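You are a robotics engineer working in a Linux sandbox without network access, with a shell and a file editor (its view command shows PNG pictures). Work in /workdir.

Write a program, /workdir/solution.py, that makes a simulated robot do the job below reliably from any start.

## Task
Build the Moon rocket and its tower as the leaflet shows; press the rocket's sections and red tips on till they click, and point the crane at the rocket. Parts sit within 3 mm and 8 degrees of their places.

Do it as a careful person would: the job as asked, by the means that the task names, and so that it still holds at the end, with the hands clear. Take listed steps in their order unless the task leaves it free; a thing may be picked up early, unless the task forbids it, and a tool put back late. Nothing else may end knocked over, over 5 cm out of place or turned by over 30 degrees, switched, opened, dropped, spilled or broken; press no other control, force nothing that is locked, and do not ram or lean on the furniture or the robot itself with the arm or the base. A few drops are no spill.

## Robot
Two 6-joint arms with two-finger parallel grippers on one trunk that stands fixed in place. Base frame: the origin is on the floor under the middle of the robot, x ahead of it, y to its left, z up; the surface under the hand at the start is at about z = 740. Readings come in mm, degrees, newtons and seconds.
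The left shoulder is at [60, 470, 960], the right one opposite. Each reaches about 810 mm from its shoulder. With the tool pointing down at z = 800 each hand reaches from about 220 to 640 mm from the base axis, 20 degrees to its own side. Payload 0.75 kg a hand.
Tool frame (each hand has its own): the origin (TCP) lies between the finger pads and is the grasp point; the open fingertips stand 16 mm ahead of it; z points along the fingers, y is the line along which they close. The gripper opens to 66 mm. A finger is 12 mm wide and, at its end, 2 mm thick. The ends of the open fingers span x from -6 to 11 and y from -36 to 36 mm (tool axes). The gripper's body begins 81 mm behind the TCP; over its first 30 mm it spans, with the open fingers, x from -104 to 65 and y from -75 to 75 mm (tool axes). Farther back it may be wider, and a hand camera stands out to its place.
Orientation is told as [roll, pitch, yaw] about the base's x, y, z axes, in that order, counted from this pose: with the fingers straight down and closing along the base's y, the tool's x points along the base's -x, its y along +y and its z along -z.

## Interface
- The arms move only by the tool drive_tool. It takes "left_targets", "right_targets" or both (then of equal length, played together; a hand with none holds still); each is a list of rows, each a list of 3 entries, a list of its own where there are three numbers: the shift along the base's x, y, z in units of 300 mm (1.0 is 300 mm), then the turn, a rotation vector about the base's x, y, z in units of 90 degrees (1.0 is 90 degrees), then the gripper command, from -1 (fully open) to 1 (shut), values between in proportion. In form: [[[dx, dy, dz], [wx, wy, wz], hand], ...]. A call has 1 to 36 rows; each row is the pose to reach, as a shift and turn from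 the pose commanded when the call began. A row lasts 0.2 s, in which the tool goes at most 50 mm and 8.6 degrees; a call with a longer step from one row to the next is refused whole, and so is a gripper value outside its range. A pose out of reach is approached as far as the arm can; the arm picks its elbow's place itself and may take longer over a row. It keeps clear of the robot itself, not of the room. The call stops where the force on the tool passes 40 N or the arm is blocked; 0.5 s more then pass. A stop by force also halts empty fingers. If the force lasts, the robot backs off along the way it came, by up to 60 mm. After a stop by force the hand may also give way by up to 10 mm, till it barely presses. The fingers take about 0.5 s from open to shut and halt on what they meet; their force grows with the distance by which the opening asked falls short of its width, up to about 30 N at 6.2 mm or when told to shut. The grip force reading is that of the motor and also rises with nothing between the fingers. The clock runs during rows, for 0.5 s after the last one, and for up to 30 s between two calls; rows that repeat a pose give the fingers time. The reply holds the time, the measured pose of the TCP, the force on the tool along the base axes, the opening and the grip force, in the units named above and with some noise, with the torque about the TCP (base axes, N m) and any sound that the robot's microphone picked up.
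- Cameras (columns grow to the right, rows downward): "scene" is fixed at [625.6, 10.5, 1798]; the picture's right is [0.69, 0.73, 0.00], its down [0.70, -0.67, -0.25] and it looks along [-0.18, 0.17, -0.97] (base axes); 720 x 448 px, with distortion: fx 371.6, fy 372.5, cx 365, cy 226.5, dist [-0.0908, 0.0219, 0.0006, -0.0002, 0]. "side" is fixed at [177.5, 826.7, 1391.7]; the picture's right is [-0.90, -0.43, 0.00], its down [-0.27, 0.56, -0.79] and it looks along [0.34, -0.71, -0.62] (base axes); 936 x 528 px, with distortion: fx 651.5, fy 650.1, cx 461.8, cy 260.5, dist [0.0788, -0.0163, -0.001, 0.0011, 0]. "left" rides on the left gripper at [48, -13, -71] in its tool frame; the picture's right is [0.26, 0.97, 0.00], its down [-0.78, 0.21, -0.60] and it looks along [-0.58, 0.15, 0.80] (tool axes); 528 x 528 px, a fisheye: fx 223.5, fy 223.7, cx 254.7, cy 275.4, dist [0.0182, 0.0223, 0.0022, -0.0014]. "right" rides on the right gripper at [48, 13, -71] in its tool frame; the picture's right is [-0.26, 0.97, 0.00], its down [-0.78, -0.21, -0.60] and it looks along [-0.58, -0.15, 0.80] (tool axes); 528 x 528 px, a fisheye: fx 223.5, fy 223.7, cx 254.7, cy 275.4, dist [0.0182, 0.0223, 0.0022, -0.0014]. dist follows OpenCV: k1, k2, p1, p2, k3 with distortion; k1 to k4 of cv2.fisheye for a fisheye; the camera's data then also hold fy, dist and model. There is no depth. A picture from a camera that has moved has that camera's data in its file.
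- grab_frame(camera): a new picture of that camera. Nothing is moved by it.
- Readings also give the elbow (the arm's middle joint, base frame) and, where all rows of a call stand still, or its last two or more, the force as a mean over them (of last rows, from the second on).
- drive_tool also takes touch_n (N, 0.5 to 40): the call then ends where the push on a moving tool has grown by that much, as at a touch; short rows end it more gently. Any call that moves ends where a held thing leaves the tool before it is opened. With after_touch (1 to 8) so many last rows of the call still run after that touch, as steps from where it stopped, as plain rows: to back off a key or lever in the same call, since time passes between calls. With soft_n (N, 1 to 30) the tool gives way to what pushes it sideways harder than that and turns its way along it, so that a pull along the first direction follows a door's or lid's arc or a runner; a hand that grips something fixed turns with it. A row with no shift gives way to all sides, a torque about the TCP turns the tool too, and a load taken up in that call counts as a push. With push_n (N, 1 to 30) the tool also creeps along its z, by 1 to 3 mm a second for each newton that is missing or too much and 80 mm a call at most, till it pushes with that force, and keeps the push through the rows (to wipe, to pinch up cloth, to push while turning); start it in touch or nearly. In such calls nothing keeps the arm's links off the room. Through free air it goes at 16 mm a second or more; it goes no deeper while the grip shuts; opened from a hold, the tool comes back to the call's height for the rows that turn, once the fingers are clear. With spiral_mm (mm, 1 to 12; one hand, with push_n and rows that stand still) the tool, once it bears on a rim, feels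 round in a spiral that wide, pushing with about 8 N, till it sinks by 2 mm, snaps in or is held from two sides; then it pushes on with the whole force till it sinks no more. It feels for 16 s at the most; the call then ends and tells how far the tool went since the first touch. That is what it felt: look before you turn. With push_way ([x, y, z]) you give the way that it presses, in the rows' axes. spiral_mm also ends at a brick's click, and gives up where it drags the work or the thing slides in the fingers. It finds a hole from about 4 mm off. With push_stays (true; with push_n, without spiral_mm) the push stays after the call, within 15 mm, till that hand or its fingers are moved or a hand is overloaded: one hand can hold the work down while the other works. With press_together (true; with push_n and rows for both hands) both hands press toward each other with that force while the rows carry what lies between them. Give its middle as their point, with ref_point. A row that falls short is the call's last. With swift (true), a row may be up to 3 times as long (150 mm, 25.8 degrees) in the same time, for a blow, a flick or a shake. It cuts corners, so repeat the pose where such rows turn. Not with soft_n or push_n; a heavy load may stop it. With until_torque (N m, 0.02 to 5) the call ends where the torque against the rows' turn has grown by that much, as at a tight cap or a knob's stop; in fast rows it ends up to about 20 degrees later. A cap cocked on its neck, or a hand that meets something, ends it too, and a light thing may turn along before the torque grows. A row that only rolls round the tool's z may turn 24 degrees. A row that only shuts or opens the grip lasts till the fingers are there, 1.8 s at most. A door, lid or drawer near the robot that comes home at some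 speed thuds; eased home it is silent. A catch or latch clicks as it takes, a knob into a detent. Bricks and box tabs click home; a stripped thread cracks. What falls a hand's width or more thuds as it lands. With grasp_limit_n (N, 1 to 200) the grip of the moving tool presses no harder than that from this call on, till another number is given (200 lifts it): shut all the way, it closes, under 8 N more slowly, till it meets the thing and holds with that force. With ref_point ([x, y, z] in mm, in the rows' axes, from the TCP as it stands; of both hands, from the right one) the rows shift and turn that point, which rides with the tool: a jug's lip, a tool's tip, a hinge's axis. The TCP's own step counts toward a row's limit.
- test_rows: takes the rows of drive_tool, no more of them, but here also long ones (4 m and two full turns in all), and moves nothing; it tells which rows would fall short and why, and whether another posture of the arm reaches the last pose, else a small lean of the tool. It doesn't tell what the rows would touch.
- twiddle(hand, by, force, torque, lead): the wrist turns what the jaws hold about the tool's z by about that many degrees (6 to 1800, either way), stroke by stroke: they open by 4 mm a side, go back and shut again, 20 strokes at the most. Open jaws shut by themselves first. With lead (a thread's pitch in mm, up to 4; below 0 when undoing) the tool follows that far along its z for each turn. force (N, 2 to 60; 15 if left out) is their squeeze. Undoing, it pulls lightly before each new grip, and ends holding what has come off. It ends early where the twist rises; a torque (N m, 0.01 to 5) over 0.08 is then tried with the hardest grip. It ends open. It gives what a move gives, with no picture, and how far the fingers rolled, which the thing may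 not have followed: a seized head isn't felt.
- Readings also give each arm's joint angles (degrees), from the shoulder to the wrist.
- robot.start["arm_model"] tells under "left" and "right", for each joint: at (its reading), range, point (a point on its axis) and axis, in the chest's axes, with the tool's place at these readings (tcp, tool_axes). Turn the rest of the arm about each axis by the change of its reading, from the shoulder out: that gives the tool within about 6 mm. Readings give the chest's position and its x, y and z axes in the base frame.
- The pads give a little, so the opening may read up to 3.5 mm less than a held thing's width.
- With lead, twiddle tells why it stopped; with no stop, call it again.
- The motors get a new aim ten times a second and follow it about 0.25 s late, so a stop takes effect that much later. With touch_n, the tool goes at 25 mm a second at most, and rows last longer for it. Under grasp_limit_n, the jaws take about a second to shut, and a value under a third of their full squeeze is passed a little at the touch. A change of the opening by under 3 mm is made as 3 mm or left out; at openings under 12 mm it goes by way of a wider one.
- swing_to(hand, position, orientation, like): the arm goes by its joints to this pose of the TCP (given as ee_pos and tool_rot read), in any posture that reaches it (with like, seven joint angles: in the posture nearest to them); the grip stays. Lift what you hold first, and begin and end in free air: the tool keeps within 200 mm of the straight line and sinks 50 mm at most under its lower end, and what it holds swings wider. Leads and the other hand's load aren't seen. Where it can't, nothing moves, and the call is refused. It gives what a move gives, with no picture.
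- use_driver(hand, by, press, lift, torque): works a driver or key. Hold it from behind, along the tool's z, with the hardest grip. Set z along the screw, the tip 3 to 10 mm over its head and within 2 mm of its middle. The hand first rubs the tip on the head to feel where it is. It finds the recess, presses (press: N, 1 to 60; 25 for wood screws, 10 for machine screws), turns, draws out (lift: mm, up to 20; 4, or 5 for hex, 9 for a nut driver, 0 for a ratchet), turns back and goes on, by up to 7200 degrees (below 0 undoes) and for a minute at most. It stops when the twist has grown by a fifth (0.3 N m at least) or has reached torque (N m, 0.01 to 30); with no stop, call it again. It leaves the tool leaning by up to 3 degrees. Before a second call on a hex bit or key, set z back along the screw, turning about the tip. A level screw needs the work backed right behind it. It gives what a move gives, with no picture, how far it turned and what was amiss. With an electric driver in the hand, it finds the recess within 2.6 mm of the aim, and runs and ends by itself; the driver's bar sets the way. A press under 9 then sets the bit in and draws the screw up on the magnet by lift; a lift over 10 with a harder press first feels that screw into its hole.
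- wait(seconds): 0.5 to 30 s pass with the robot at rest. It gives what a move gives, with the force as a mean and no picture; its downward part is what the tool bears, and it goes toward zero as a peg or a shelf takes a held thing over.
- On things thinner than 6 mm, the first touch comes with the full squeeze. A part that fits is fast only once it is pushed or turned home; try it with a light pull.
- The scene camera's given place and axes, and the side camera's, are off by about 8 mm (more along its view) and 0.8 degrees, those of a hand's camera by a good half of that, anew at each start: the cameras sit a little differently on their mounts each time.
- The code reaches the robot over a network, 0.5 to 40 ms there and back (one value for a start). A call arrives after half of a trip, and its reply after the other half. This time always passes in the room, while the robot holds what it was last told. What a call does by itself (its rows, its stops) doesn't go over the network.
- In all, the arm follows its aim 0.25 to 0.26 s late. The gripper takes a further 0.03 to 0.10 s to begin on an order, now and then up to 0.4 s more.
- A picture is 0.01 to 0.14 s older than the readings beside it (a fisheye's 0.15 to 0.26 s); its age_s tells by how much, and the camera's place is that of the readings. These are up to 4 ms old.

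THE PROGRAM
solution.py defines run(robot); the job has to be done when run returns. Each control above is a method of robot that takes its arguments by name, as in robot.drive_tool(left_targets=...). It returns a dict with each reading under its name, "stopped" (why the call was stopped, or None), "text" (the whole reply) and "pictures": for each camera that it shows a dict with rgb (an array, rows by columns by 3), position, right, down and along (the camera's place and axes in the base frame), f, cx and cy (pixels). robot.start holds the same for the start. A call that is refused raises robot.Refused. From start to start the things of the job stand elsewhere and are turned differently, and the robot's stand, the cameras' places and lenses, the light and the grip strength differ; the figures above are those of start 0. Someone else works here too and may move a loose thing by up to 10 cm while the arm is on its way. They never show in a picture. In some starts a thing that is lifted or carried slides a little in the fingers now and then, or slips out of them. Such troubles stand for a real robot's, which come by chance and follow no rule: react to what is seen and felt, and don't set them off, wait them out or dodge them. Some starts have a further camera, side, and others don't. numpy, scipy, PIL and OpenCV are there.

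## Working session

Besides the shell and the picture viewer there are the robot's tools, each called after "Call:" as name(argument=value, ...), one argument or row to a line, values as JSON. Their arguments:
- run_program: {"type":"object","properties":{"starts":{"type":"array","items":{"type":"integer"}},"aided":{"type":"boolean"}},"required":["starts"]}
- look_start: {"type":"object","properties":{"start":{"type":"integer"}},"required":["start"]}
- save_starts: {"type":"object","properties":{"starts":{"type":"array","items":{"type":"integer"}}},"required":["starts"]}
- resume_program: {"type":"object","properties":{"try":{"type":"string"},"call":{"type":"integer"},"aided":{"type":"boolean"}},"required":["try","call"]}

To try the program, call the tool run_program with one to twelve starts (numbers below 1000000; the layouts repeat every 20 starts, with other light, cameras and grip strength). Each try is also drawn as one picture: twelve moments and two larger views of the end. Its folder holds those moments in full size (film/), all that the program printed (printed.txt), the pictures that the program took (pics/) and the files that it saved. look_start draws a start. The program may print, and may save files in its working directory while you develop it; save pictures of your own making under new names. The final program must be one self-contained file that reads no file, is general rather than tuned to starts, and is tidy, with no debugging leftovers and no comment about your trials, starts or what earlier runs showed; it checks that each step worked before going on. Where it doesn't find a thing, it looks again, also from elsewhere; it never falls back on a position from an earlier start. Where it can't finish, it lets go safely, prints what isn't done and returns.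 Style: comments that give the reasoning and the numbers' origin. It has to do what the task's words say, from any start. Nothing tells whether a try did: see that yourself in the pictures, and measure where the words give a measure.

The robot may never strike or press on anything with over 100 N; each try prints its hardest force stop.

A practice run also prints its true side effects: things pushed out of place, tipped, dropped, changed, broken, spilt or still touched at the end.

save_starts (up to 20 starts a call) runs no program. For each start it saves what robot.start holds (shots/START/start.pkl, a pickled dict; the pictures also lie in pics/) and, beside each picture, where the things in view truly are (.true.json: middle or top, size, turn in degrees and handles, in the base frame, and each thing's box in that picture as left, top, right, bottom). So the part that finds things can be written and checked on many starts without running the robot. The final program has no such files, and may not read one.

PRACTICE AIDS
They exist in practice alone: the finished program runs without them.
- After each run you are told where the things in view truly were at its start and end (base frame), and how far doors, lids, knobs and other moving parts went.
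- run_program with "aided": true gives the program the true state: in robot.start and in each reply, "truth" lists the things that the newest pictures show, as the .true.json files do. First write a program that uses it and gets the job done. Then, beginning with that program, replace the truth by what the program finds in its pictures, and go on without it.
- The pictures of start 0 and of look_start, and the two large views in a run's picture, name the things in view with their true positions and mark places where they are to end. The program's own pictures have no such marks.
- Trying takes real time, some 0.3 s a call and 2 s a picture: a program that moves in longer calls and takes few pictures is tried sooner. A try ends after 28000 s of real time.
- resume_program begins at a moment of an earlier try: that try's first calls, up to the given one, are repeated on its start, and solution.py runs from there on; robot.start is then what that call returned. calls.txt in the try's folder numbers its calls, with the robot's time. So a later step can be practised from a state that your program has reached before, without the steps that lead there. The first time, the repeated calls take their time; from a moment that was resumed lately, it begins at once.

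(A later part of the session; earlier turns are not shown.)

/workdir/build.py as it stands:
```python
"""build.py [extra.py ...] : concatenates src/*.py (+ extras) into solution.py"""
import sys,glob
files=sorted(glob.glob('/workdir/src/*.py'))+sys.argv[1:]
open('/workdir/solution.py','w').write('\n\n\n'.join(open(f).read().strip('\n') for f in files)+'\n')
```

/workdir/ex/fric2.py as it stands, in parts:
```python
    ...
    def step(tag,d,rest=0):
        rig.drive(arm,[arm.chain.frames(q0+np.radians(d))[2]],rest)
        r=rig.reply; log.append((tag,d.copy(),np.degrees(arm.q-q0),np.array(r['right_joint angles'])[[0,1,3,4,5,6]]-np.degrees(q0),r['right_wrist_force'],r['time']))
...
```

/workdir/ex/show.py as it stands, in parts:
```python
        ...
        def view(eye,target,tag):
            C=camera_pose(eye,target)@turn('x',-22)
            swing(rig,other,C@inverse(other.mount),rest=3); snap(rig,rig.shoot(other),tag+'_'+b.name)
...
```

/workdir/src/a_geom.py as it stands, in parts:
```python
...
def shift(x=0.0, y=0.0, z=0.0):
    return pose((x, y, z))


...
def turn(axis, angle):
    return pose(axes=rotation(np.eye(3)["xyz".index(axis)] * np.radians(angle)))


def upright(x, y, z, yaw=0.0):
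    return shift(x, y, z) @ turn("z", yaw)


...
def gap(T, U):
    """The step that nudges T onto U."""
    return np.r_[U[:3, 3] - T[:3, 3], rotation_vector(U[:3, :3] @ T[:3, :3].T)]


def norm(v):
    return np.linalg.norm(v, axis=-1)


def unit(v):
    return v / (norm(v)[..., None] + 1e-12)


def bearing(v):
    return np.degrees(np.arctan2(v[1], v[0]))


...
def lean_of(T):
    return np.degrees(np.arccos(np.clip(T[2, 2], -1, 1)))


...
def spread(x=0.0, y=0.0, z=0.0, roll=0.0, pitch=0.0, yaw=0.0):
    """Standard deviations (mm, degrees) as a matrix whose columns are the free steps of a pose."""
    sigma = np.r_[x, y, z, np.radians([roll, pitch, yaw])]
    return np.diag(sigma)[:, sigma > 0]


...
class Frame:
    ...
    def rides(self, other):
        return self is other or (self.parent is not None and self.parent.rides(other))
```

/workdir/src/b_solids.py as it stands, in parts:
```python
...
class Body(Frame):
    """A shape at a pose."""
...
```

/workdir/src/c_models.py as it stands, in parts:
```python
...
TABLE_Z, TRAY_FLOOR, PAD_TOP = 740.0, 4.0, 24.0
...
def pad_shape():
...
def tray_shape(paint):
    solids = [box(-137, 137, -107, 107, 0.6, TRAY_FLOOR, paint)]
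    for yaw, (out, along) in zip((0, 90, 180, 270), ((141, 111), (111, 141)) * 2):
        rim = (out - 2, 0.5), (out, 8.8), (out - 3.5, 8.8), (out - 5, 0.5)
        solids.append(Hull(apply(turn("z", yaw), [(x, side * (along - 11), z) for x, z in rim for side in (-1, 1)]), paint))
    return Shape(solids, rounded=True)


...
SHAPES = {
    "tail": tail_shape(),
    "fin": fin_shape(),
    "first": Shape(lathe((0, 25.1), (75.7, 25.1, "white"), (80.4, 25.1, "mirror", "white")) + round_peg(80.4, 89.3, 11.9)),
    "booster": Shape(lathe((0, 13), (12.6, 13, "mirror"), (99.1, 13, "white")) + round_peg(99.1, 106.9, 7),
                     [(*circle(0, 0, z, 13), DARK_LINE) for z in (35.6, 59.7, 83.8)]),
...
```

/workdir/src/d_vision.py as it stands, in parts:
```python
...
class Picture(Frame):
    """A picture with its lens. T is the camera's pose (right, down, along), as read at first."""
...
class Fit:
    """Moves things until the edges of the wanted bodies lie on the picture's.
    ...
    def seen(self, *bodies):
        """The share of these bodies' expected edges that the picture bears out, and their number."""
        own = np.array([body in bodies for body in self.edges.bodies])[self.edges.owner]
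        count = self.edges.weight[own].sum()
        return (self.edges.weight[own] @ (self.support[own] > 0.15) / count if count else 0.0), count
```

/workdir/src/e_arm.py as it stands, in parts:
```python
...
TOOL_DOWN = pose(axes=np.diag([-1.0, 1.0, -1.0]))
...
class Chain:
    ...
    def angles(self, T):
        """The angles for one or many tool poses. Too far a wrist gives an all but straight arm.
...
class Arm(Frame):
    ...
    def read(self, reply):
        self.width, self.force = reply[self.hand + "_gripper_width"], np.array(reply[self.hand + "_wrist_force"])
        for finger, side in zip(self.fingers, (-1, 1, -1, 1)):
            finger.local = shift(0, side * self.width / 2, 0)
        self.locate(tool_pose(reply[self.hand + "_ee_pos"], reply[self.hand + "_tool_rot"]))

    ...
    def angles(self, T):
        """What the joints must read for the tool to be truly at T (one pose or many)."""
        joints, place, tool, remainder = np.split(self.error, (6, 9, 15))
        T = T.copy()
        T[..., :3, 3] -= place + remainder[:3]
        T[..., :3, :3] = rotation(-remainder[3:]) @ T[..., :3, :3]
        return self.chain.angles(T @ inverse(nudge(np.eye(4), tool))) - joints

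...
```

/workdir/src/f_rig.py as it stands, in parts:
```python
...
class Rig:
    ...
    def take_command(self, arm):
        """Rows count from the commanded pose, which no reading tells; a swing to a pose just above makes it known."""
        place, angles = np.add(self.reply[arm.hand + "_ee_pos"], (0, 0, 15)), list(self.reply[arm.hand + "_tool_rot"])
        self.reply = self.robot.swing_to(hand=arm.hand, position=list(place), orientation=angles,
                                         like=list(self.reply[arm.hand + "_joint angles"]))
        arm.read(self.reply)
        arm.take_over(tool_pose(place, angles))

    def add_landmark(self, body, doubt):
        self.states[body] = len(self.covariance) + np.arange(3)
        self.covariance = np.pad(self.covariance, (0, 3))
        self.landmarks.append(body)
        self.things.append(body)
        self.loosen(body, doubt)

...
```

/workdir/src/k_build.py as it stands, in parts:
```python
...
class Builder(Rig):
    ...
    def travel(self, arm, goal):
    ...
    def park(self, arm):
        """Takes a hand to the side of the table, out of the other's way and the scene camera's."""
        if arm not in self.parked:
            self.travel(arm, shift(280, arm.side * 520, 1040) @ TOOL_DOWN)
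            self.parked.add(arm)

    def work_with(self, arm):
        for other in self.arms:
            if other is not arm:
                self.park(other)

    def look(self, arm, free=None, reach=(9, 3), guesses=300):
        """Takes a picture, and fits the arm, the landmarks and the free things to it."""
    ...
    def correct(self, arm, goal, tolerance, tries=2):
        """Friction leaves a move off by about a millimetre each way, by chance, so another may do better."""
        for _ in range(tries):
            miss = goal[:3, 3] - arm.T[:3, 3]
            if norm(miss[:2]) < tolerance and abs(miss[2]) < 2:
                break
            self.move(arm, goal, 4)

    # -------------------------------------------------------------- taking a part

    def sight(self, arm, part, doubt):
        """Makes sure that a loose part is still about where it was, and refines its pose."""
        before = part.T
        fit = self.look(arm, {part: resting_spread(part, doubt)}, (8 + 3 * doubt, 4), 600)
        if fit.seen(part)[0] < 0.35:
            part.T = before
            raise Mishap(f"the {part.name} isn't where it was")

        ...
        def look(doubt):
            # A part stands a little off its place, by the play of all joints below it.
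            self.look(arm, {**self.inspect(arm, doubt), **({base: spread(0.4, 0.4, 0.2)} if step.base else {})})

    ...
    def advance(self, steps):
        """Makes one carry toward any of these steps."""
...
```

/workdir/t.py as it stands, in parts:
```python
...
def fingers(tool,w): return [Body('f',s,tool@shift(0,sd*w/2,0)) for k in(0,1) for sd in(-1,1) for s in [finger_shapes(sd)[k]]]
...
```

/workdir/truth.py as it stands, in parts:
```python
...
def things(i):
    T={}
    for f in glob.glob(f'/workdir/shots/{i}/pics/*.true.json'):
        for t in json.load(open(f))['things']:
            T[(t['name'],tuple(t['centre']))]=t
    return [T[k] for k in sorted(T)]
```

```bash
cd /workdir; ls runs/009_start2/pics | head -5; head -8 runs/009_start2/calls.txt; python - <<'E'
s=open('/workdir/src/k_build.py').read()
s=s.replace('''    # -------------------------------------------------------------- taking a part
''','''    def view(self, arm, point, height, heading=0, tilt=10):
        """Brings a hand's camera to where it has a point of the table in view, ahead of the fingers."""
        way = (point - arm.chain.shoulder)[:2]
        x, y = arm.chain.shoulder[:2] + unit(way) * np.clip(norm(way) - 80, 260, 510)
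        self.work_with(arm)
        self.travel(arm, upright(x, y, TABLE_Z + height, bearing(way) + heading) @ turn("y", -tilt) @ TOOL_DOWN)

    # -------------------------------------------------------------- taking a part
''')
open('/workdir/src/k_build.py','w').write(s)
E
cat > ex/dbg.py <<'E'
import pickle,time,traceback
np.set_printoptions(precision=1,suppress=True,linewidth=200)
LOG=[]; OUT=open('log.txt','w'); CALLS=[0]
class Proxy:
    def __init__(s,robot): s.r=robot; s.start=robot.start; s.Refused=robot.Refused
    def __getattr__(s,n):
        f=getattr(s.r,n)
        def g(**k):
            r=f(**k); CALLS[0]+=1; return r
        return g
def note(b,*a): print('%4d %5.0f'%(CALLS[0],b.reply['time']),*a,file=OUT,flush=True)
def dd(d): return np.r_[d[:3],np.degrees(d[3:])]
def hook(cls,name):
    def deco(f):
        orig=getattr(cls,name); setattr(cls,name,lambda self,*a,**k: f(orig,self,*a,**k))
    return deco
def held_err(b,arm):
    leg=getattr(b,'leg',None)
    if not arm.held or not leg: return ''
    st=leg.station.step; G=((st.base.part if st.base else b.pad).T@st.local if st else leg.station.T)@leg.end_spin
    return 'part %s'%dd(gap(G,arm.held.T))
@hook(Rig,'drive')
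def _(orig,b,arm,poses,rest=0,**o):
    r=orig(b,arm,poses,rest,**o)
    x=[l for l in b.reply['text'].split('\n') if l and not l.startswith(('left_','right_','time','chest','left joints allow','right joints allow','left joint a','right joint a'))]
    if x or o: note(b,'   !!',o or '',x)
    return r
@hook(Rig,'move')
def _(orig,b,arm,goal,*a,**k):
    orig(b,arm,goal,*a,**k); note(b,'  move',dd(gap(goal,arm.T)),held_err(b,arm),'F',arm.force)
@hook(Rig,'grip')
def _(orig,b,arm,w):
    T=arm.T; orig(b,arm,w); note(b,'  grip',w,'->',arm.width,b.reply[arm.hand+'_grasp_force'],dd(gap(T,arm.T)))
@hook(Rig,'press')
def _(orig,b,arm,forces,done=lambda:False):
    def d(): note(b,'    pressing',held_err(b,arm),'F',arm.force,'w',arm.width); return done()
    orig(b,arm,forces,d); note(b,'  pressed',forces,held_err(b,arm),'F',arm.force)
@hook(Builder,'travel')
def _(orig,b,arm,goal):
    t=time.process_time(); orig(b,arm,goal); note(b,' travel',arm.hand,goal[:3,3],dd(gap(goal,arm.T)),'q',np.degrees(arm.q).round(),'lead',np.degrees(arm.lead),'cpu %.1f'%(time.process_time()-t))
@hook(Builder,'look')
def _(orig,b,arm,free=None,*a,**k):
    T=arm.T; B={x:x.local for x in free or {}}; P=b.pad.T; t=time.process_time()
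    f=orig(b,arm,free,*a,**k)
    fixed=[x for x in b.things if (x in b.landmarks or x.rides(b.pad)) and x not in B]
    note(b,'  look fixed %.2f/%d'%f.seen(*fixed),'pad %.2f/%d'%f.seen(b.pad),'arm',dd(gap(T,arm.T)),*['| %s %.2f/%d %s'%(x.name,*f.seen(x),dd(gap(B[x],x.local))) for x in B],held_err(b,arm),'cpu %.1f'%(time.process_time()-t))
    LOG.append(dict(call=CALLS[0],pic={k:v for k,v in f.picture.data.items() if k!='rgb'},T=f.picture.T,hand=arm.hand,q=arm.q,width=arm.width,tool=arm.T,bodies=[(x.name,x.T,getattr(x.parent,'hand',None)) for x in b.things]))
    return f
@hook(Builder,'take')
def _(orig,b,part,leg):
    b.leg=leg; h=leg.hold
    note(b,'TAKE',part.name,part.T[:3,3],'lean %.0f'%lean_of(part.T),leg.arm.hand,'tilt %.0f'%bearing([-h[2,2],h[:3,2]@np.cross(h[:3,1],(0,0,1))]),'grip',(h@GRIP_POINT)[:3,3],'to',leg.station.step.title if leg.station.step else leg.station.T[:3,3])
    orig(b,part,leg)
@hook(Builder,'mount')
def _(orig,b,leg):
    note(b,' MOUNT'); orig(b,leg)
@hook(Mishap,'__init__')
def _(orig,e,*a): orig(e,*a); print('          MISHAP',*a,file=OUT,flush=True)
def save(): pickle.dump(LOG,open('log.pkl','wb'))
E
cat > ex/aided.py <<'E'
KEY={'tail section':'tail','red tail fin':'fin','first stage':'first','strap-on booster':'booster','black interstage ring':'ring','second stage':'second','third stage':'third','silver capsule':'capsule','tower section':'tower','yellow crane':'crane'}
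def run(robot):
    b=Builder(Proxy(robot)); TT=robot.start['truth']; g=lambda n:[t for t in TT if n in t['name']]
    tr=g('pad')[0]; b.pad=Body('pad',pad_shape(),upright(*tr['centre'][:2],740,tr['yaw'])); b.add_landmark(b.pad,3)
    a=g('first')[0]; c=g('second')[0]
    trays=[Body('green',tray_shape('green'),upright(*a['centre'][:2],740,a['yaw']+90)@shift(-92,-62)),Body('blue',tray_shape('blue'),upright(*c['centre'][:2],740,c['yaw']+90)@shift(-92,-62))]
    for t in trays: b.add_landmark(t,4)
    for t in TT:
        if t['name'] in KEY: k=KEY[t['name']]; b.loose.append(Body(k,SHAPES[k],upright(*t['centre'][:2],744,t['yaw'])))
    for p in list(b.loose):
        if p.name=='booster': b.loose.append(Body('tip',SHAPES['tip'],p.T@shift(0,-92)))
        if p.name=='capsule': b.loose.append(Body('escape',SHAPES['escape'],p.T@shift(65,0)))
    b.things+=b.loose
    try:
        for arm in b.arms:
            p=Picture(robot.start['pictures'][arm.hand]); p.parent,p.local=arm,arm.mount
            Fit(p,arm.fingers,arm.fingers[:2],{p:spread(4,4,4,.35,.35,.35)},None,(30,10,4),3000); arm.mount=p.local
            b.take_command(arm); note(b,'swing',b.reply['stopped'],np.degrees(arm.chain.angles(arm.command)-arm.q))
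        for arm in b.arms: b.park(arm)
        b.robot.grab_frame(camera='scene')
        for arm,tray in zip(b.arms[::-1],trays[::-1]):
            for tgt,dz,dy,tilt in ((b.pad,230,0,10),(b.pad,200,35,25),(tray,220,0,0),(tray,200,-40,10)):
                b.view(arm,tgt.T[:3,3],dz,dy,tilt); b.look(arm,None,(36,12,4),2000)
        for group in b.groups:
            bad=0
            while bad<2 and any(s.part is None for s in group):
                try: b.advance([s for s in group if s.part is None])
                except Mishap as e:
                    bad+=1; print(e)
                    for arm in b.arms:
                        if arm.held:
                            if arm.width>1.2: return
                            b.loose.remove(arm.held); b.things.remove(arm.held); arm.held=None
            if bad==2 and group[0].name not in('tip','fin'): break
        for arm in b.arms: b.park(arm)
    finally: save()
E
python build.py ex/dbg.py ex/aided.py; python -c "import solution"; rm -f log.txt
```

```text
000_left.json
000_left.png
000_right.json
000_right.png
000_scene.json
1 3.1 s drive_tool
2 6.2 s drive_tool
3 6.2 s grab_frame
4 9.1 s drive_tool
5 9.1 s grab_frame
6 12.0 s drive_tool
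7 12.0 s grab_frame
8 14.9 s drive_tool
```

Call:
run_program(
  starts=[0,5,2],
  aided=true,
)

```text
start 0: the program ran to its end; ended at 717 s after 417 calls; force stops 0; side effects: none; picture: runs/012_start0/film.png
truly, at the start (base frame, mm): launch pad middle [536.0, 150.0, 758.0], turned 18.0 degrees; tail section middle [496.0, 452.0, 765.0], turned 78.0 degrees; red tail fin middle [382.0, 434.0, 761.0], turned -90.0 degrees; red tail fin middle [382.0, 339.0, 761.0], turned -90.0 degrees; red tail fin middle [424.0, 434.0, 761.0], turned -90.0 degrees; red tail fin middle [424.0, 339.0, 761.0], turned -90.0 degrees; strap-on booster middle [585.0, 370.0, 797.0], turned -90.0 degrees; tower section middle [593.0, -191.0, 800.0], turned -96.0 degrees; strap-on booster middle [585.0, 310.0, 797.0], turned -90.0 degrees; tower section middle [587.0, -251.0, 800.0], turned -96.0 degrees; yellow crane middle [500.0, -176.0, 759.0], turned -147.0 degrees; first stage middle [582.0, 445.0, 788.0], turned -90.0 degrees; black interstage ring middle [415.0, -95.0, 756.0], turned -96.0 degrees; second stage middle [598.0, -114.0, 776.0], turned -96.0 degrees; third stage middle [508.0, -96.0, 767.0], turned -96.0 degrees; silver capsule middle [408.0, -168.0, 761.0], turned -96.0 degrees
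truly, at the end (base frame, mm): launch pad middle [536.0, 150.0, 758.0], turned 18.0 degrees; tail section middle [573.0, 163.0, 783.0], turned 63.0 degrees; red tail fin middle [381.0, 434.0, 761.0], turned -90.0 degrees; red tail fin middle [381.0, 339.0, 761.0], turned -90.0 degrees; red tail fin middle [537.0, 181.0, 779.0], turned 153.0 degrees; red tail fin middle [610.0, 145.0, 779.0], turned -27.0 degrees; strap-on booster middle [616.0, 177.0, 815.0], turned -57.0 degrees; tower section middle [593.0, -191.0, 800.0], turned -96.0 degrees; strap-on booster middle [531.0, 149.0, 815.0], turned -72.0 degrees; tower section middle [587.0, -251.0, 800.0], turned -96.0 degrees; yellow crane middle [501.0, -176.0, 759.0], turned -147.0 degrees; first stage middle [573.0, 163.0, 841.0], turned -97.0 degrees; black interstage ring middle [573.0, 163.0, 889.0], turned -72.0 degrees; second stage middle [573.0, 163.0, 925.0], turned -72.0 degrees; third stage middle [573.0, 163.0, 972.0], turned -72.0 degrees; silver capsule middle [573.0, 163.0, 1004.0], turned -57.0 degrees
the fin isn't where it was
no hand can bring the fin to its place
the tower isn't where it was
the tower isn't where it was

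start 5: the program ran to its end; ended at 464 s after 247 calls; force stops 0; side effects: rk nose0 broken; bit~0/1 is still touched; bit~0/3 is still touched; picture: runs/012_start5/film.png
truly, at the start (base frame, mm): launch pad middle [413.0, -48.0, 758.0], turned -120.0 degrees; tail section middle [435.0, 301.0, 765.0], turned -88.0 degrees; red tail fin middle [328.0, 286.0, 761.0], turned -88.0 degrees; red tail fin middle [331.0, 191.0, 761.0], turned -88.0 degrees; red tail fin middle [370.0, 287.0, 761.0], turned -88.0 degrees; red tail fin middle [373.0, 193.0, 761.0], turned -88.0 degrees; strap-on booster middle [533.0, 230.0, 797.0], turned -88.0 degrees; tower section middle [535.0, -330.0, 800.0], turned -90.0 degrees; strap-on booster middle [535.0, 170.0, 797.0], turned -88.0 degrees; tower section middle [535.0, -390.0, 800.0], turned -90.0 degrees; yellow crane middle [435.0, -353.0, 759.0], turned -90.0 degrees; first stage middle [527.0, 304.0, 788.0], turned -88.0 degrees; black interstage ring middle [348.0, -253.0, 756.0], turned -90.0 degrees; second stage middle [532.0, -253.0, 776.0], turned -90.0 degrees; third stage middle [440.0, -245.0, 767.0], turned -90.0 degrees; silver capsule middle [348.0, -327.0, 761.0], turned -90.0 degrees
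truly, at the end (base frame, mm): launch pad middle [413.0, -48.0, 758.0], turned -120.0 degrees; tail section middle [393.0, -83.0, 783.0], turned -165.0 degrees; red tail fin middle [335.0, 280.0, 761.0], turned -87.0 degrees; red tail fin middle [341.0, 186.0, 761.0], turned -87.0 degrees; red tail fin middle [383.0, -43.0, 779.0], turned 105.0 degrees; red tail fin middle [383.0, 188.0, 761.0], turned -87.0 degrees; strap-on booster middle [371.0, -122.0, 815.0], turned -138.0 degrees; tower section middle [535.0, -330.0, 800.0], turned -90.0 degrees; strap-on booster middle [415.0, -44.0, 815.0], turned -136.0 degrees; tower section middle [535.0, -390.0, 800.0], turned -90.0 degrees; yellow crane middle [435.0, -353.0, 759.0], turned -90.0 degrees; first stage middle [393.0, -83.0, 841.0], turned -30.0 degrees; black interstage ring middle [348.0, -253.0, 756.0], turned -90.0 degrees; second stage middle [532.0, -253.0, 776.0], turned -90.0 degrees; third stage middle [440.0, -245.0, 767.0], turned -90.0 degrees; silver capsule middle [348.0, -327.0, 761.0], turned -90.0 degrees
the fingers landed on the fin
the fin isn't where it was
the tip isn't in the fingers

start 2: the program ran to its end; ended at 740 s after 417 calls; force stops 0; side effects: none; picture: runs/012_start2/film.png
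truly, at the start (base frame, mm): launch pad middle [420.0, 47.0, 758.0], turned 136.0 degrees; tail section middle [390.0, 395.0, 765.0], turned -93.0 degrees; red tail fin middle [282.0, 389.0, 761.0], turned -93.0 degrees; red tail fin middle [277.0, 294.0, 761.0], turned -93.0 degrees; red tail fin middle [323.0, 387.0, 761.0], turned -93.0 degrees; red tail fin middle [319.0, 292.0, 761.0], turned -93.0 degrees; strap-on booster middle [481.0, 316.0, 797.0], turned -93.0 degrees; tower section middle [485.0, -230.0, 800.0], turned -90.0 degrees; strap-on booster middle [479.0, 256.0, 797.0], turned -93.0 degrees; tower section middle [485.0, -290.0, 800.0], turned -90.0 degrees; yellow crane middle [395.0, -282.0, 759.0], turned -38.0 degrees; first stage middle [482.0, 391.0, 788.0], turned -93.0 degrees; black interstage ring middle [298.0, -153.0, 756.0], turned -90.0 degrees; second stage middle [482.0, -153.0, 776.0], turned -90.0 degrees; third stage middle [390.0, -145.0, 767.0], turned -90.0 degrees; silver capsule middle [298.0, -227.0, 761.0], turned -90.0 degrees
truly, at the end (base frame, mm): launch pad middle [420.0, 47.0, 758.0], turned 136.0 degrees; tail section middle [391.0, 75.0, 783.0], turned -89.0 degrees; red tail fin middle [281.0, 389.0, 761.0], turned -92.0 degrees; red tail fin middle [392.0, 34.0, 779.0], turned -89.0 degrees; red tail fin middle [390.0, 116.0, 779.0], turned 92.0 degrees; red tail fin middle [432.0, 76.0, 779.0], turned 2.0 degrees; strap-on booster middle [359.0, 106.0, 815.0], turned -119.0 degrees; tower section middle [473.0, -5.0, 818.0], turned -134.0 degrees; strap-on booster middle [423.0, 44.0, 815.0], turned -105.0 degrees; tower section middle [472.0, -5.0, 918.0], turned 46.0 degrees; yellow crane middle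 [395.0, -282.0, 759.0], turned -38.0 degrees; first stage middle [391.0, 75.0, 840.0], turned -105.0 degrees; black interstage ring middle [391.0, 75.0, 889.0], turned -104.0 degrees; second stage middle [391.0, 75.0, 925.0], turned 17.0 degrees; third stage middle [391.0, 75.0, 972.0], turned 46.0 degrees; silver capsule middle [391.0, 75.0, 1004.0], turned 61.0 degrees
the fin isn't where it was
the fin isn't where it was
the tip isn't where it was
the tip isn't where it was
the fingers landed on the ring
the crane isn't where it was
the crane isn't where it was
```

```bash
cd /workdir
ls runs/012_start5/pics | tail -3; head -75 runs/012_start5/log.txt | cut -c1-210
```

```text
279_left.png
281_left.json
281_left.png
   1     1 swing None [ 0.  -0.3 -1.2  0.   0.3  0. ]
   2     2 swing None [ 0.  -0.5 -1.  -0.   0.1  0. ]
   3     8  travel left [ 280.  520. 1040.] [ 1.8  0.5  2.4  0.3 -0.8  0. ] q [ 13. -25. 118.   0.  86.  13.] lead [ 0.1 -0.5 -0.2 -0.1 -0.1  0.1] cpu 0.1
   4    12  travel right [ 280. -520. 1040.] [ 1.  -1.4  2.7 -0.4 -1.  -0.1] q [-13. -26. 118.  -0.  86. -13.] lead [ 0.1 -0.2 -0.4  0.2 -0.   0. ] cpu 0.1
   6    19  travel right [ 361.7 -109.4  970. ] [-2.7  3.  -6.2 -0.6  0.8  0.4] q [50. 18. 85.  0. 68.  0.] lead [-0.3 -1.2  0.  -0.  -0.4  0. ] cpu 0.1
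   7    19   look fixed 0.86/1338 pad 0.84/1122 arm [-0.1  0.   2.3 -0.2 -0.9 -0.8]  cpu 0.3
   8    23  travel right [ 361.4 -110.9  940. ] [ 1.9 -2.5 -0.6  0.  -0.4 -0.3] q [ 42.  13. 100.  23.  50. -55.] lead [ 0.  -1.  -0.4  0.1  0.1  0.2] cpu 0.1
   9    23   look fixed 0.83/1417 pad 0.83/1309 arm [ 0.9 -1.8 -1.6  0.  -0.1 -0.1]  cpu 0.3
  10    28  travel right [ 367.3 -346.4  960. ] [-0.5  0.3  2.7  0.1 -0.4  0.2] q [ 22.  -2. 112.   1.  71.  -2.] lead [-0.1 -0.5 -0.5  0.1  0.2  0.3] cpu 0.1
  11    28   look fixed 0.57/475 pad 0.66/277 arm [ 2.5 -0.2  0.7 -0.1  0.2  0.1]  cpu 0.2
  12    32  travel right [ 365.8 -346.1  940. ] [-0.9  0.7 -1.7  0.2  0.3 -0.4] q [ 26.  -5. 121.  -7.  58.  47.] lead [-0.  -0.7 -0.5 -0.2  0.1  0.2] cpu 0.1
  13    32   look fixed 0.73/388 pad 0.82/169 arm [-0.5 -0.7  0.3 -0.1  0.1  0.1]  cpu 0.2
  14    37  travel right [ 280. -520. 1040.] [-0.9 -0.3  2.6 -0.3 -0.5 -0.4] q [-13. -26. 119.   1.  87. -13.] lead [-0.  -0.1 -0.4  0.  -0.  -0.1] cpu 0.1
  15    44  travel left [346.7  48.3 970. ] [-2.6 -1.1 -6.   0.3  0.6 -0.2] q [-56.  25.  74.  -0.  72.   0.] lead [ 0.3 -1.  -0.5  0.2  0.1  0.1] cpu 0.2
  16    44   look fixed 0.82/1160 pad 0.81/993 arm [ 3.7  3.8  2.1  2.7 -0.4  0.3]  cpu 0.2
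  17    48  travel left [347.   48.5 940. ] [ 1.9  0.9  0.4  0.2 -0.  -0. ] q [-62.  20.  91.  19.  50. -50.] lead [ 0.  -1.  -0.3  0.3 -0.1 -0.3] cpu 0.1
  18    48   look fixed 0.87/1448 pad 0.86/1196 arm [-0.   0.5 -0.9 -0.   0.3 -0.3]  cpu 0.3
  19    53  travel left [368.7 284.6 960. ] [-0.3  0.8  2.1 -0.1 -0.5  0.7] q [-31.   2. 107.  -2.  68.   0.] lead [ 0.  -0.6 -0.4  0.1 -0.   0.3] cpu 0.1
  20    53   look fixed 0.68/248 pad 0.72/64 arm [ 4.3  2.2  1.2 -0.   0.3 -0.3]  cpu 0.2
  21    57  travel left [368.2 283.8 940. ] [ 0.2 -0.5 -1.8  0.2  0.  -0.3] q [-27.  -1. 116. -10.  55.  48.] lead [-0.1 -1.  -0.3  0.  -0.1 -0.3] cpu 0.1
  22    57   look fixed 0.74/813 pad 0.68/562 arm [-2.9  0.7  0.2  0.1 -0.   0.2]  cpu 0.2
  22    57 TAKE tail [435. 301. 744.] lean 0 left tilt 24 grip [ 0.  0. 23.] to tail section
  23    65  travel left [434.5 300.7 834.1] [ 0.3 -1.4  0.3 -0.3 -0.3 -0.2] q [-35.  19. 116.  34.  39. -93.] lead [ 0.1 -0.7 -0.6 -0.1  0.3 -0. ] cpu 0.2
  24    65   look fixed 0.99/105 pad 0.00/0 arm [-0.6 -1.3 -2.3 -0.  -0.6 -0.8] | tail 0.87/448 [ 0.4  2.1  0.   0.   0.  -0.5]  cpu 0.1
  25    67   move [-1.1  0.7 -0.4  0.2  0.5  0.3]  F [-0.4 -1.1  1.8]
  26    67   look fixed 0.89/92 pad 0.00/0 arm [ 0.4 -0.2 -1.2  0.1 -0.   0. ] | tail 0.87/527 [-0.1 -0.   0.   0.   0.   0. ]  cpu 0.1
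  27    69   move [ 2.2 -0.7  1.3 -0.2 -0.2  0.1]  F [ 0.4 -0.1  1.5]
  28    69   look fixed 0.79/58 pad 0.00/0 arm [ 0.1 -0.6 -0.6 -0.  -0.1 -0. ] | tail 0.83/503 [-0.1 -0.1  0.   0.   0.   0.2]  cpu 0.1
  29    70   move [ 0.3  0.9 -0.7 -0.1  0.   0.6]  F [-1.3  0.1  0.3]
  30    72   grip 0 -> 58.8 32.9 [ 0.1  0.2 -0.1  0.1  0.1 -0.1]
  31    73   move [ 0.5 -0.2 -0.7  0.   0.1 -0.3] part [ 41.7 387.   -0.7   0.1   0.   77. ] F [ 1.7 -1.3 -3.3]
  32    73   look fixed 0.81/67 pad 0.00/0 arm [-0.7 -0.1 -0.9  0.1  0.  -0. ] | tail 0.81/495 [-0.6  0.2 -0.2  0.1  0.   0.4] part [ 41.1 387.4  -1.2   0.2   0.   76.5] cpu 0.1
  32    73  MOUNT
  33    79  travel left [393.5 -83.7 827. ] [-2.7  2.  -3.6  0.7  0.4  0.3] q [-61.  53.  53.   7.  50. -21.] lead [ 0.2 -1.3 -0.9 -0.1 -0.2  0.3] cpu 0.1
  34    79   look fixed 0.92/1162 pad 0.93/1081 arm [ 0.6 -2.3  1.3  0.1 -0.   0.2] | tail 0.88/484 [ 0.1 -0.1  0.1  0.2  0.2  0. ] part [-2.1  0.  32.4  0.9  0.6  0.4] cpu 0.2
  35    81   move [ 1.9 -0.2  2.5 -0.2 -0.3 -0.1] part [ 2.1 -0.4 16.4 -0.2 -0.3 -0.1] F [ 0.7 -2.1  2.2]
  36    81   look fixed 0.92/1161 pad 0.92/1091 arm [ 0.2 -0.2  0.1  0.1 -0.   0.1] | tail 0.89/488 [ 0.1 -0.  -0.   0.1  0.1 -0. ] part [ 2.3 -0.5 16.5 -0.1 -0.2 -0.1] cpu 0.2
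  37    82   move [ 1.2 -0.1  0.2 -0.2  0.1  0.2] part [ 1.1 -0.2 13.6 -0.2  0.1  0.2] F [ 0.1 -0.2  0.8]
  38    83   move [ 0.9  0.9 -0.9 -0.   0.1  0.1] part [ 0.9  0.9 12.5 -0.   0.1  0.1] F [ 1.6 -0.7 -2. ]
  39    84   move [ 0.2  1.4 -0.6  0.3  0.2  0.1] part [ 0.1  1.5 12.8  0.3  0.2  0.1] F [-0.5  0.8 -0.8]
  40    86   move [ 0.7 -0.6  6.7 -0.2 -0.3 -0.2] part [ 0.9 -0.7  9.6 -0.2 -0.3 -0.2] F [-4.8  8.2  8. ]
  41    87     pressing part [ 0.9 -0.8  9.5 -0.2 -0.4 -0.3] F [-0.2 -2.1 10.1] w 58.8
  42    89     pressing part [-0.3  0.1  3.3 -0.  -0.2 -0.2] F [ 1.  -0.4  2.9] w 58.8
  43    90   pressed [4, 7] part [-0.3  0.2  3.1  0.  -0.2 -0.3] F [-1.9  3.2 -0.4]
  44    92     pressing part [-0.2  0.3  0.4 -0.1 -0.4 -0.4] F [ 3.  -3.2  1.7] w 58.8
  45    94   pressed [5, 10, 16] part [ 0.1 -0.  -0.1 -0.2 -0.6 -0.6] F [ 2.3 -3.4 -1. ]
  46    95   grip 66.0 -> 65.9 0.1 [ 0.4  0.7 -0.4  0.2 -0.1  0.1]
  47    98   move [-0.1  0.4 -2.5  0.2 -0.1 -0.2]  F [ 4.2 -4.5 -2.3]
  48    98   look fixed 0.95/1232 pad 0.95/1126 arm [ 0.7  0.5 -0.2 -0.  -0.1  0.1] | tail 0.81/486 [-0.2  0.5 -0.8 -0.3  0.5 -0. ]  cpu 0.2
  48    98 TAKE fin [370. 287. 744.] lean 0 left tilt 24 grip [ 4.  0. 25.] to fin
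  49   106  travel left [370.2 282.4 824.2] [ 2.5 -2.8  3.4 -1.1 -0.9 -0.2] q [ -40.   25.  106.   17.   64. -143.] lead [-0.1 -0.8 -0.4  0.2  0.4 -0. ] cpu 0.3
  50   106   look fixed 0.93/135 pad 0.00/0 arm [ 0.6 -0.5 -1.3 -0.2  0.1 -0. ] | fin 0.45/96 [-0.4  2.8  0.   0.   0.  -0.3]  cpu 0.1
  51   108   move [0.1 0.4 0.6 0.2 0.1 0.1]  F [ 0.  -1.4  1.7]
  52   108   look fixed 0.95/123 pad 0.00/0 arm [ 0.9 -1.1 -0.6  0.   0.1 -0.1] | fin 0.45/115 [ 0.3 -0.1  0.   0.   0.   0.1]  cpu 0.1
  53   110   move [-0.1  0.2  0.1  0.2  0.2 -0.2]  F [ 0.6 -0.9  1.6]
  54   110   look fixed 0.97/61 pad 0.00/0 arm [ 0.8 -0.8 -0.6 -0.   0.1  0. ] | fin 0.43/137 [ 0.2 -0.   0.   0.   0.  -0.1]  cpu 0.1
  55   111   grip 0 -> 3.0 33.2 [ 0.1  0.9  0.1  0.  -0.3  0.3]
  56   113   move [-0.   0.3 -0.5  0.  -0.1 -0.1] part [-12.  332.7  -0.5  -0.2  -0.1 167. ] F [ 1.9 -1.6 -2.6]
  57   113   look fixed 0.92/116 pad 0.00/0 arm [ 0.4 -0.5 -0.5 -0.1  0.1 -0.1] | fin 0.48/70 [-0.6 -0.  -0.6  0.1  0.2  0. ] part [-11.6 332.5  -0.2  -0.3   0.2 166.9] cpu 0.1
  57   113  MOUNT
  59   122  travel left [381.5 -38.3 854.2] [-3.3  3.9 -4.7  1.   0.3  0.1] q [-55.  40.  72. -13.  43.  26.] lead [-0.  -1.1 -0.8 -0.4 -0.1  0.3] cpu 0.2
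  60   122   look fixed 0.90/1188 pad 0.90/1156 arm [ 1.3  0.3  0.4 -0.1  0.1  0.1] | fin 0.50/66 [-0.2 -0.1  0.3  0.1 -0.4  0.3] | tail 0.93/207 [ 0.   0.5 -0.4  0.   0.   0. ] part [-2.6  4.4 55.   0.6  0.2 -
  61   124   move [-1.3 -1.7  1.4 -0.3  0.1 -0.5] part [-1.4 -1.9 39.6 -0.3  0.1 -0.5] F [-1.4  3.7 -0.2]
  62   124   look fixed 0.89/1173 pad 0.89/1155 arm [ 0.6  0.6 -0.3 -0.1 -0.1  0. ] | fin 0.53/66 [-0.1 -0.   0.1  0.  -0.2  0.1] | tail 0.86/148 [ 0.2  0.2 -0.3  0.   0.   0. ] part [-0.9 -1.4 39.5 -0.5 -0.  -
  63   125   move [-0.6  0.5 -0.6  0.1  0.1 -0. ] part [-0.6  0.5 37.1  0.1  0.1 -0. ] F [-3.6  5.9  1.2]
  64   127   move [ 1.5 -2.4  7.  -0.8 -0.6  0.1] part [ 1.9 -2.8 34.3 -0.8 -0.6  0.1] F [-0.5  1.1  6.8]
  65   129     pressing part [ 2.  -2.8 34.3 -0.8 -0.7 -0.1] F [-1.6  2.3  9.5] w 3.0
  66   130     pressing part [ 2.1 -3.  34.2 -0.9 -0.8 -0.1] F [ 0.4 -0.1 11.9] w 3.0
  67   132   pressed [4, 7] part [ 2.1 -2.7 34.4 -0.8 -0.7 -0.1] F [-2.5  3.   0.6]
  68   133   move [-0.3  0.  -2.9  0.3  0.2  0.1] part [ 1.7 -2.5 35.2 -0.6 -0.5  0. ] F [ 2.  -2.7 -2.5]
  69   133   look fixed 0.88/1150 pad 0.88/1140 arm [ 0.5  0.6 -0.3 -0.1 -0.  -0. ] | fin 0.53/69 [-0.  -0.1 -0.   0.1  0.1  0.2] | tail 0.91/146 [ 0.1  0.2 -0.1  0.   0.  -0. ] part [ 2.  -1.9 35.1 -0.6 -0.5 -
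  70   135   move [-0.1 -0.2 -2.8  0.  -0.  -0.2] part [-0.1 -0.1 34.9  0.  -0.  -0.2] F [ 1.1 -0.3 -2.2]
  71   136   move [-0.1 -0.2 -2.2  0.  -0.  -0.2] part [-0.1 -0.1 35.5  0.  -0.  -0.2] F [ 1.7 -2.8 -2.3]
  72   136   move [ 0.5 -0.7  1.3 -0.2 -0.1  0.1] part [ 0.6 -0.8 39.  -0.2 -0.1  0.1] F [ 3.9 -4.7 -2.6]
  73   139   move [ 1.8 -1.7  6.9 -0.4 -0.6  0.2] part [ 2.1 -1.9 34.2 -0.4 -0.6  0.2] F [0.2 1.  4.8]
```

```bash
cd /workdir; sed -n '76,400p' runs/012_start5/log.txt | grep -E "TAKE|MISHAP|grip|!!|pressed|fin [0-9]" | cut -c1-200 | head -70; tail -12 runs/012_start5/log.txt | cut -c1-210
```

```text
  76   144   pressed [4, 7] part [ 1.6 -1.4 34.3 -0.4 -0.5  0.4] F [-0.3 -0.4 -0.4]
  78   145   look fixed 0.87/1160 pad 0.87/1156 arm [ 0.5  0.8 -0.1 -0.1  0.   0. ] | fin 0.56/68 [-0.1 -0.  -0.   0.1 -0.2 -0. ] | tail 0.92/127 [ 0.1  0.2 -0.1  0.   0.   0. ] part [ 0.9  0.9 35.7 -
  84   154   pressed [4, 7] part [ 2.  -2.3 34.7 -0.7 -0.6 -0.4] F [ 1.7 -1.3  1.1]
  85   166    !! {'push_n': 8, 'push_way': [0, 0, -1], 'spiral_mm': 4} ['the left tool went since the first touch: [-5.6, 4.6, -31.3]', 'stopped in row 9 (left hand): it sank and bears again, or is he
  89   173   pressed [5, 10, 16] part [-0.1 -1.2  4.3 -6.8 -4.1 -1.4] F [-1.3  0.9 -1. ]
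  90   174   grip 19.8 -> 20.0 0.0 [ 0.3 -0.7  0.9 -0.  -0.3 -0. ]
  92   177   look fixed 0.86/1423 pad 0.87/1113 arm [ 0.8  1.  -0.3 -0.   0.1  0. ] | fin 0.88/39 [ 0.3  0.2 -1.6 -0.3 -0.1 -0. ]  cpu 0.2
  94   188 TAKE fin [331. 191. 744.] lean 0 right tilt 49 grip [ 4.  0. 25.] to fin
  97   200   look fixed 0.76/109 pad 0.00/0 arm [ 3.8 -0.6 -3.2  0.1  0.   0. ] | fin 0.49/131 [ 0.5 -0.7  0.   0.   0.   0.3]  cpu 0.1
  99   201   look fixed 0.96/106 pad 0.00/0 arm [ 0.7 -0.5 -1.   0.   0.1 -0.2] | fin 0.71/101 [ 0.   0.   0.   0.   0.  -0.2]  cpu 0.1
          MISHAP the fingers landed on the fin
 104   208 TAKE fin [331.5 190.4 744. ] lean 0 right tilt 49 grip [ 4.  0. 25.] to fin
 106   211   look fixed 0.89/140 pad 0.00/0 arm [-0.  -0.3 -1.7 -0.  -0.  -0.1] | fin 0.78/77 [-0.3 -0.2  0.   0.   0.  -0. ]  cpu 0.1
 108   213   look fixed 0.86/109 pad 0.00/0 arm [ 1.  -0.3 -0.9  0.   0.1 -0.1] | fin 0.67/102 [ 0.1  0.3  0.   0.   0.  -0.1]  cpu 0.1
 112   217   look fixed 0.30/114 pad 0.00/0 arm [ 0.5 -0.7 -0.8 -0.1  0.  -0. ] | fin 0.30/98 [0. 0. 0. 0. 0. 0.]  cpu 0.1
          MISHAP the fin isn't where it was
 114   229 TAKE first [527. 304. 744.] lean 0 left tilt 34 grip [ 0.  0. 60.] to first stage
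 125   247   grip 0 -> 48.5 33.5 [-0.6 -0.3  0.2 -0.   0.3  0.1]
 139   270    !!  ['heard: snap']
 140   272   pressed [10, 16, 22, 27, 31] part [-2.   0.6  1.4 -0.1 -1.   0.2] F [ 2.2 -3.9  2.3]
 141   273   grip 66.0 -> 65.5 0.1 [-0.8  0.6 -0.7  0.1  0.4  0. ]
 143   276 TAKE booster [535. 170. 744.] lean 0 left tilt 24 grip [ 0.  0. 80.] to booster
 150   288   grip 0 -> 24.4 33.5 [ 1.   0.  -0.1 -0.  -0.2  0.3]
 160   304   pressed [5, 10, 16] part [-0.6  0.8  0.1  0.2 -0.  -0.1] F [ 1.7 -1.5  0.4]
 161   305   grip 42.0 -> 42.2 0.1 [-0.3  0.2 -0.2  0.1  0.1 -0. ]
 163   308 TAKE booster [533. 230. 744.] lean 0 left tilt 0 grip [ 0.  0. 80.] to [316.8  20.1 740. ]
 170   320   grip 0 -> 24.4 33.3 [-1.2  0.7 -0.5  0.1  0.4 -0.2]
 179   335   pressed [2] part [ 1.3  0.9  1.1 -0.1 -0.1 -0.2] F [0.  1.3 1.7]
 180   336   grip 42.0 -> 42.5 0.0 [-0.9  0.4 -0.4  0.1  0.2 -0.3]
 184   349 TAKE booster [318.5  21.5 740. ] lean 0 right tilt 12 grip [ 0.  0. 80.] to booster
 196   368   grip 0 -> 24.4 32.9 [ 0.1 -1.4 -0.6 -0.5 -0.   0. ]
 209   388   pressed [5, 10, 16] part [-1.6 -1.7 -0.4 -0.4  0.5 -0.2] F [ 0.  -0.4 -0.5]
 210   389   grip 42.0 -> 42.5 0.1 [-1.1  0.2 -0.1  0.1  0.3  0.2]
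 213   400 TAKE tip [443.1 166.8 744. ] lean 0 left tilt 34 grip [ 0.  0. 13.] to red tip
 222   416   grip 0 -> 24.8 33.0 [-0.7  1.   0.3  0.2  0.2  0.1]
 233   438    !!  ['heard: snap']
 234   440   pressed [10, 16, 22, 27, 31] part [-1.2  0.8 -1.3  0.2  0.3 -0.6] F [-1.8  1.7 -0.1]
 235   441   grip 42.0 -> 41.8 0.1 [-0.1  0.  -0.1  0.   0.  -0.1]
 237   443 TAKE tip [441.1 226.8 744. ] lean 0 left tilt 43 grip [ 0.  0. 13.] to red tip
 247   464    !!  ['heard: crash']
 247   464   grip 0 -> 18.1 32.6 [ 5.8  3.3  5.   0.6 -1.1 -0. ]
          MISHAP the tip isn't in the fingers
 237   443 TAKE tip [441.1 226.8 744. ] lean 0 left tilt 43 grip [ 0.  0. 13.] to red tip
 239   456  travel left [441.1 224.2 825.5] [ 0.4 -2.1 11.   2.6  0.9 -0.7] q [ -45.   51.   63.   27.   99. -140.] lead [ 0.4 -2.2  3.8 -0.8 -4.5 -1.7] cpu 0.5
 240   456   look fixed 0.95/131 pad 0.00/0 arm [-2.6  1.7 -0.6 -0.1  0.5 -0. ] | tip 1.00/118 [ 0.8 -1.7  0.   0.   0.   0. ]  cpu 0.1
 241   458   move [-0.6 -0.9 -1.6 -0.2 -0.1  0.6]  F [ 1.2 -1.7  1.1]
 242   458   look fixed 0.81/105 pad 0.00/0 arm [-1.7 -0.8 -0.  -0.2  0.2  0.1] | tip 1.00/111 [-1.2  0.2  0.   0.   0.   0. ]  cpu 0.1
 243   461   move [ 1.2 -1.1  2.7 -0.7 -0.2  0.3]  F [-2.9  3.   1.8]
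 244   461   look fixed 0.98/46 pad 0.00/0 arm [-1.1 -1.  -1.1 -0.2  0.2  0. ] | tip 0.98/90 [-0.3  0.   0.   0.   0.   0. ]  cpu 0.1
 245   462   move [ 0.5 -0.4  2.8 -0.4 -0.3  0.4]  F [-2.1  2.   1.8]
 246   463   move [-0.1  1.2  0.8  0.1  0.   0.2]  F [-4.2  4.7  1.6]
 247   464    !!  ['heard: crash']
 247   464   grip 0 -> 18.1 32.6 [ 5.8  3.3  5.   0.6 -1.1 -0. ]
          MISHAP the tip isn't in the fingers
```

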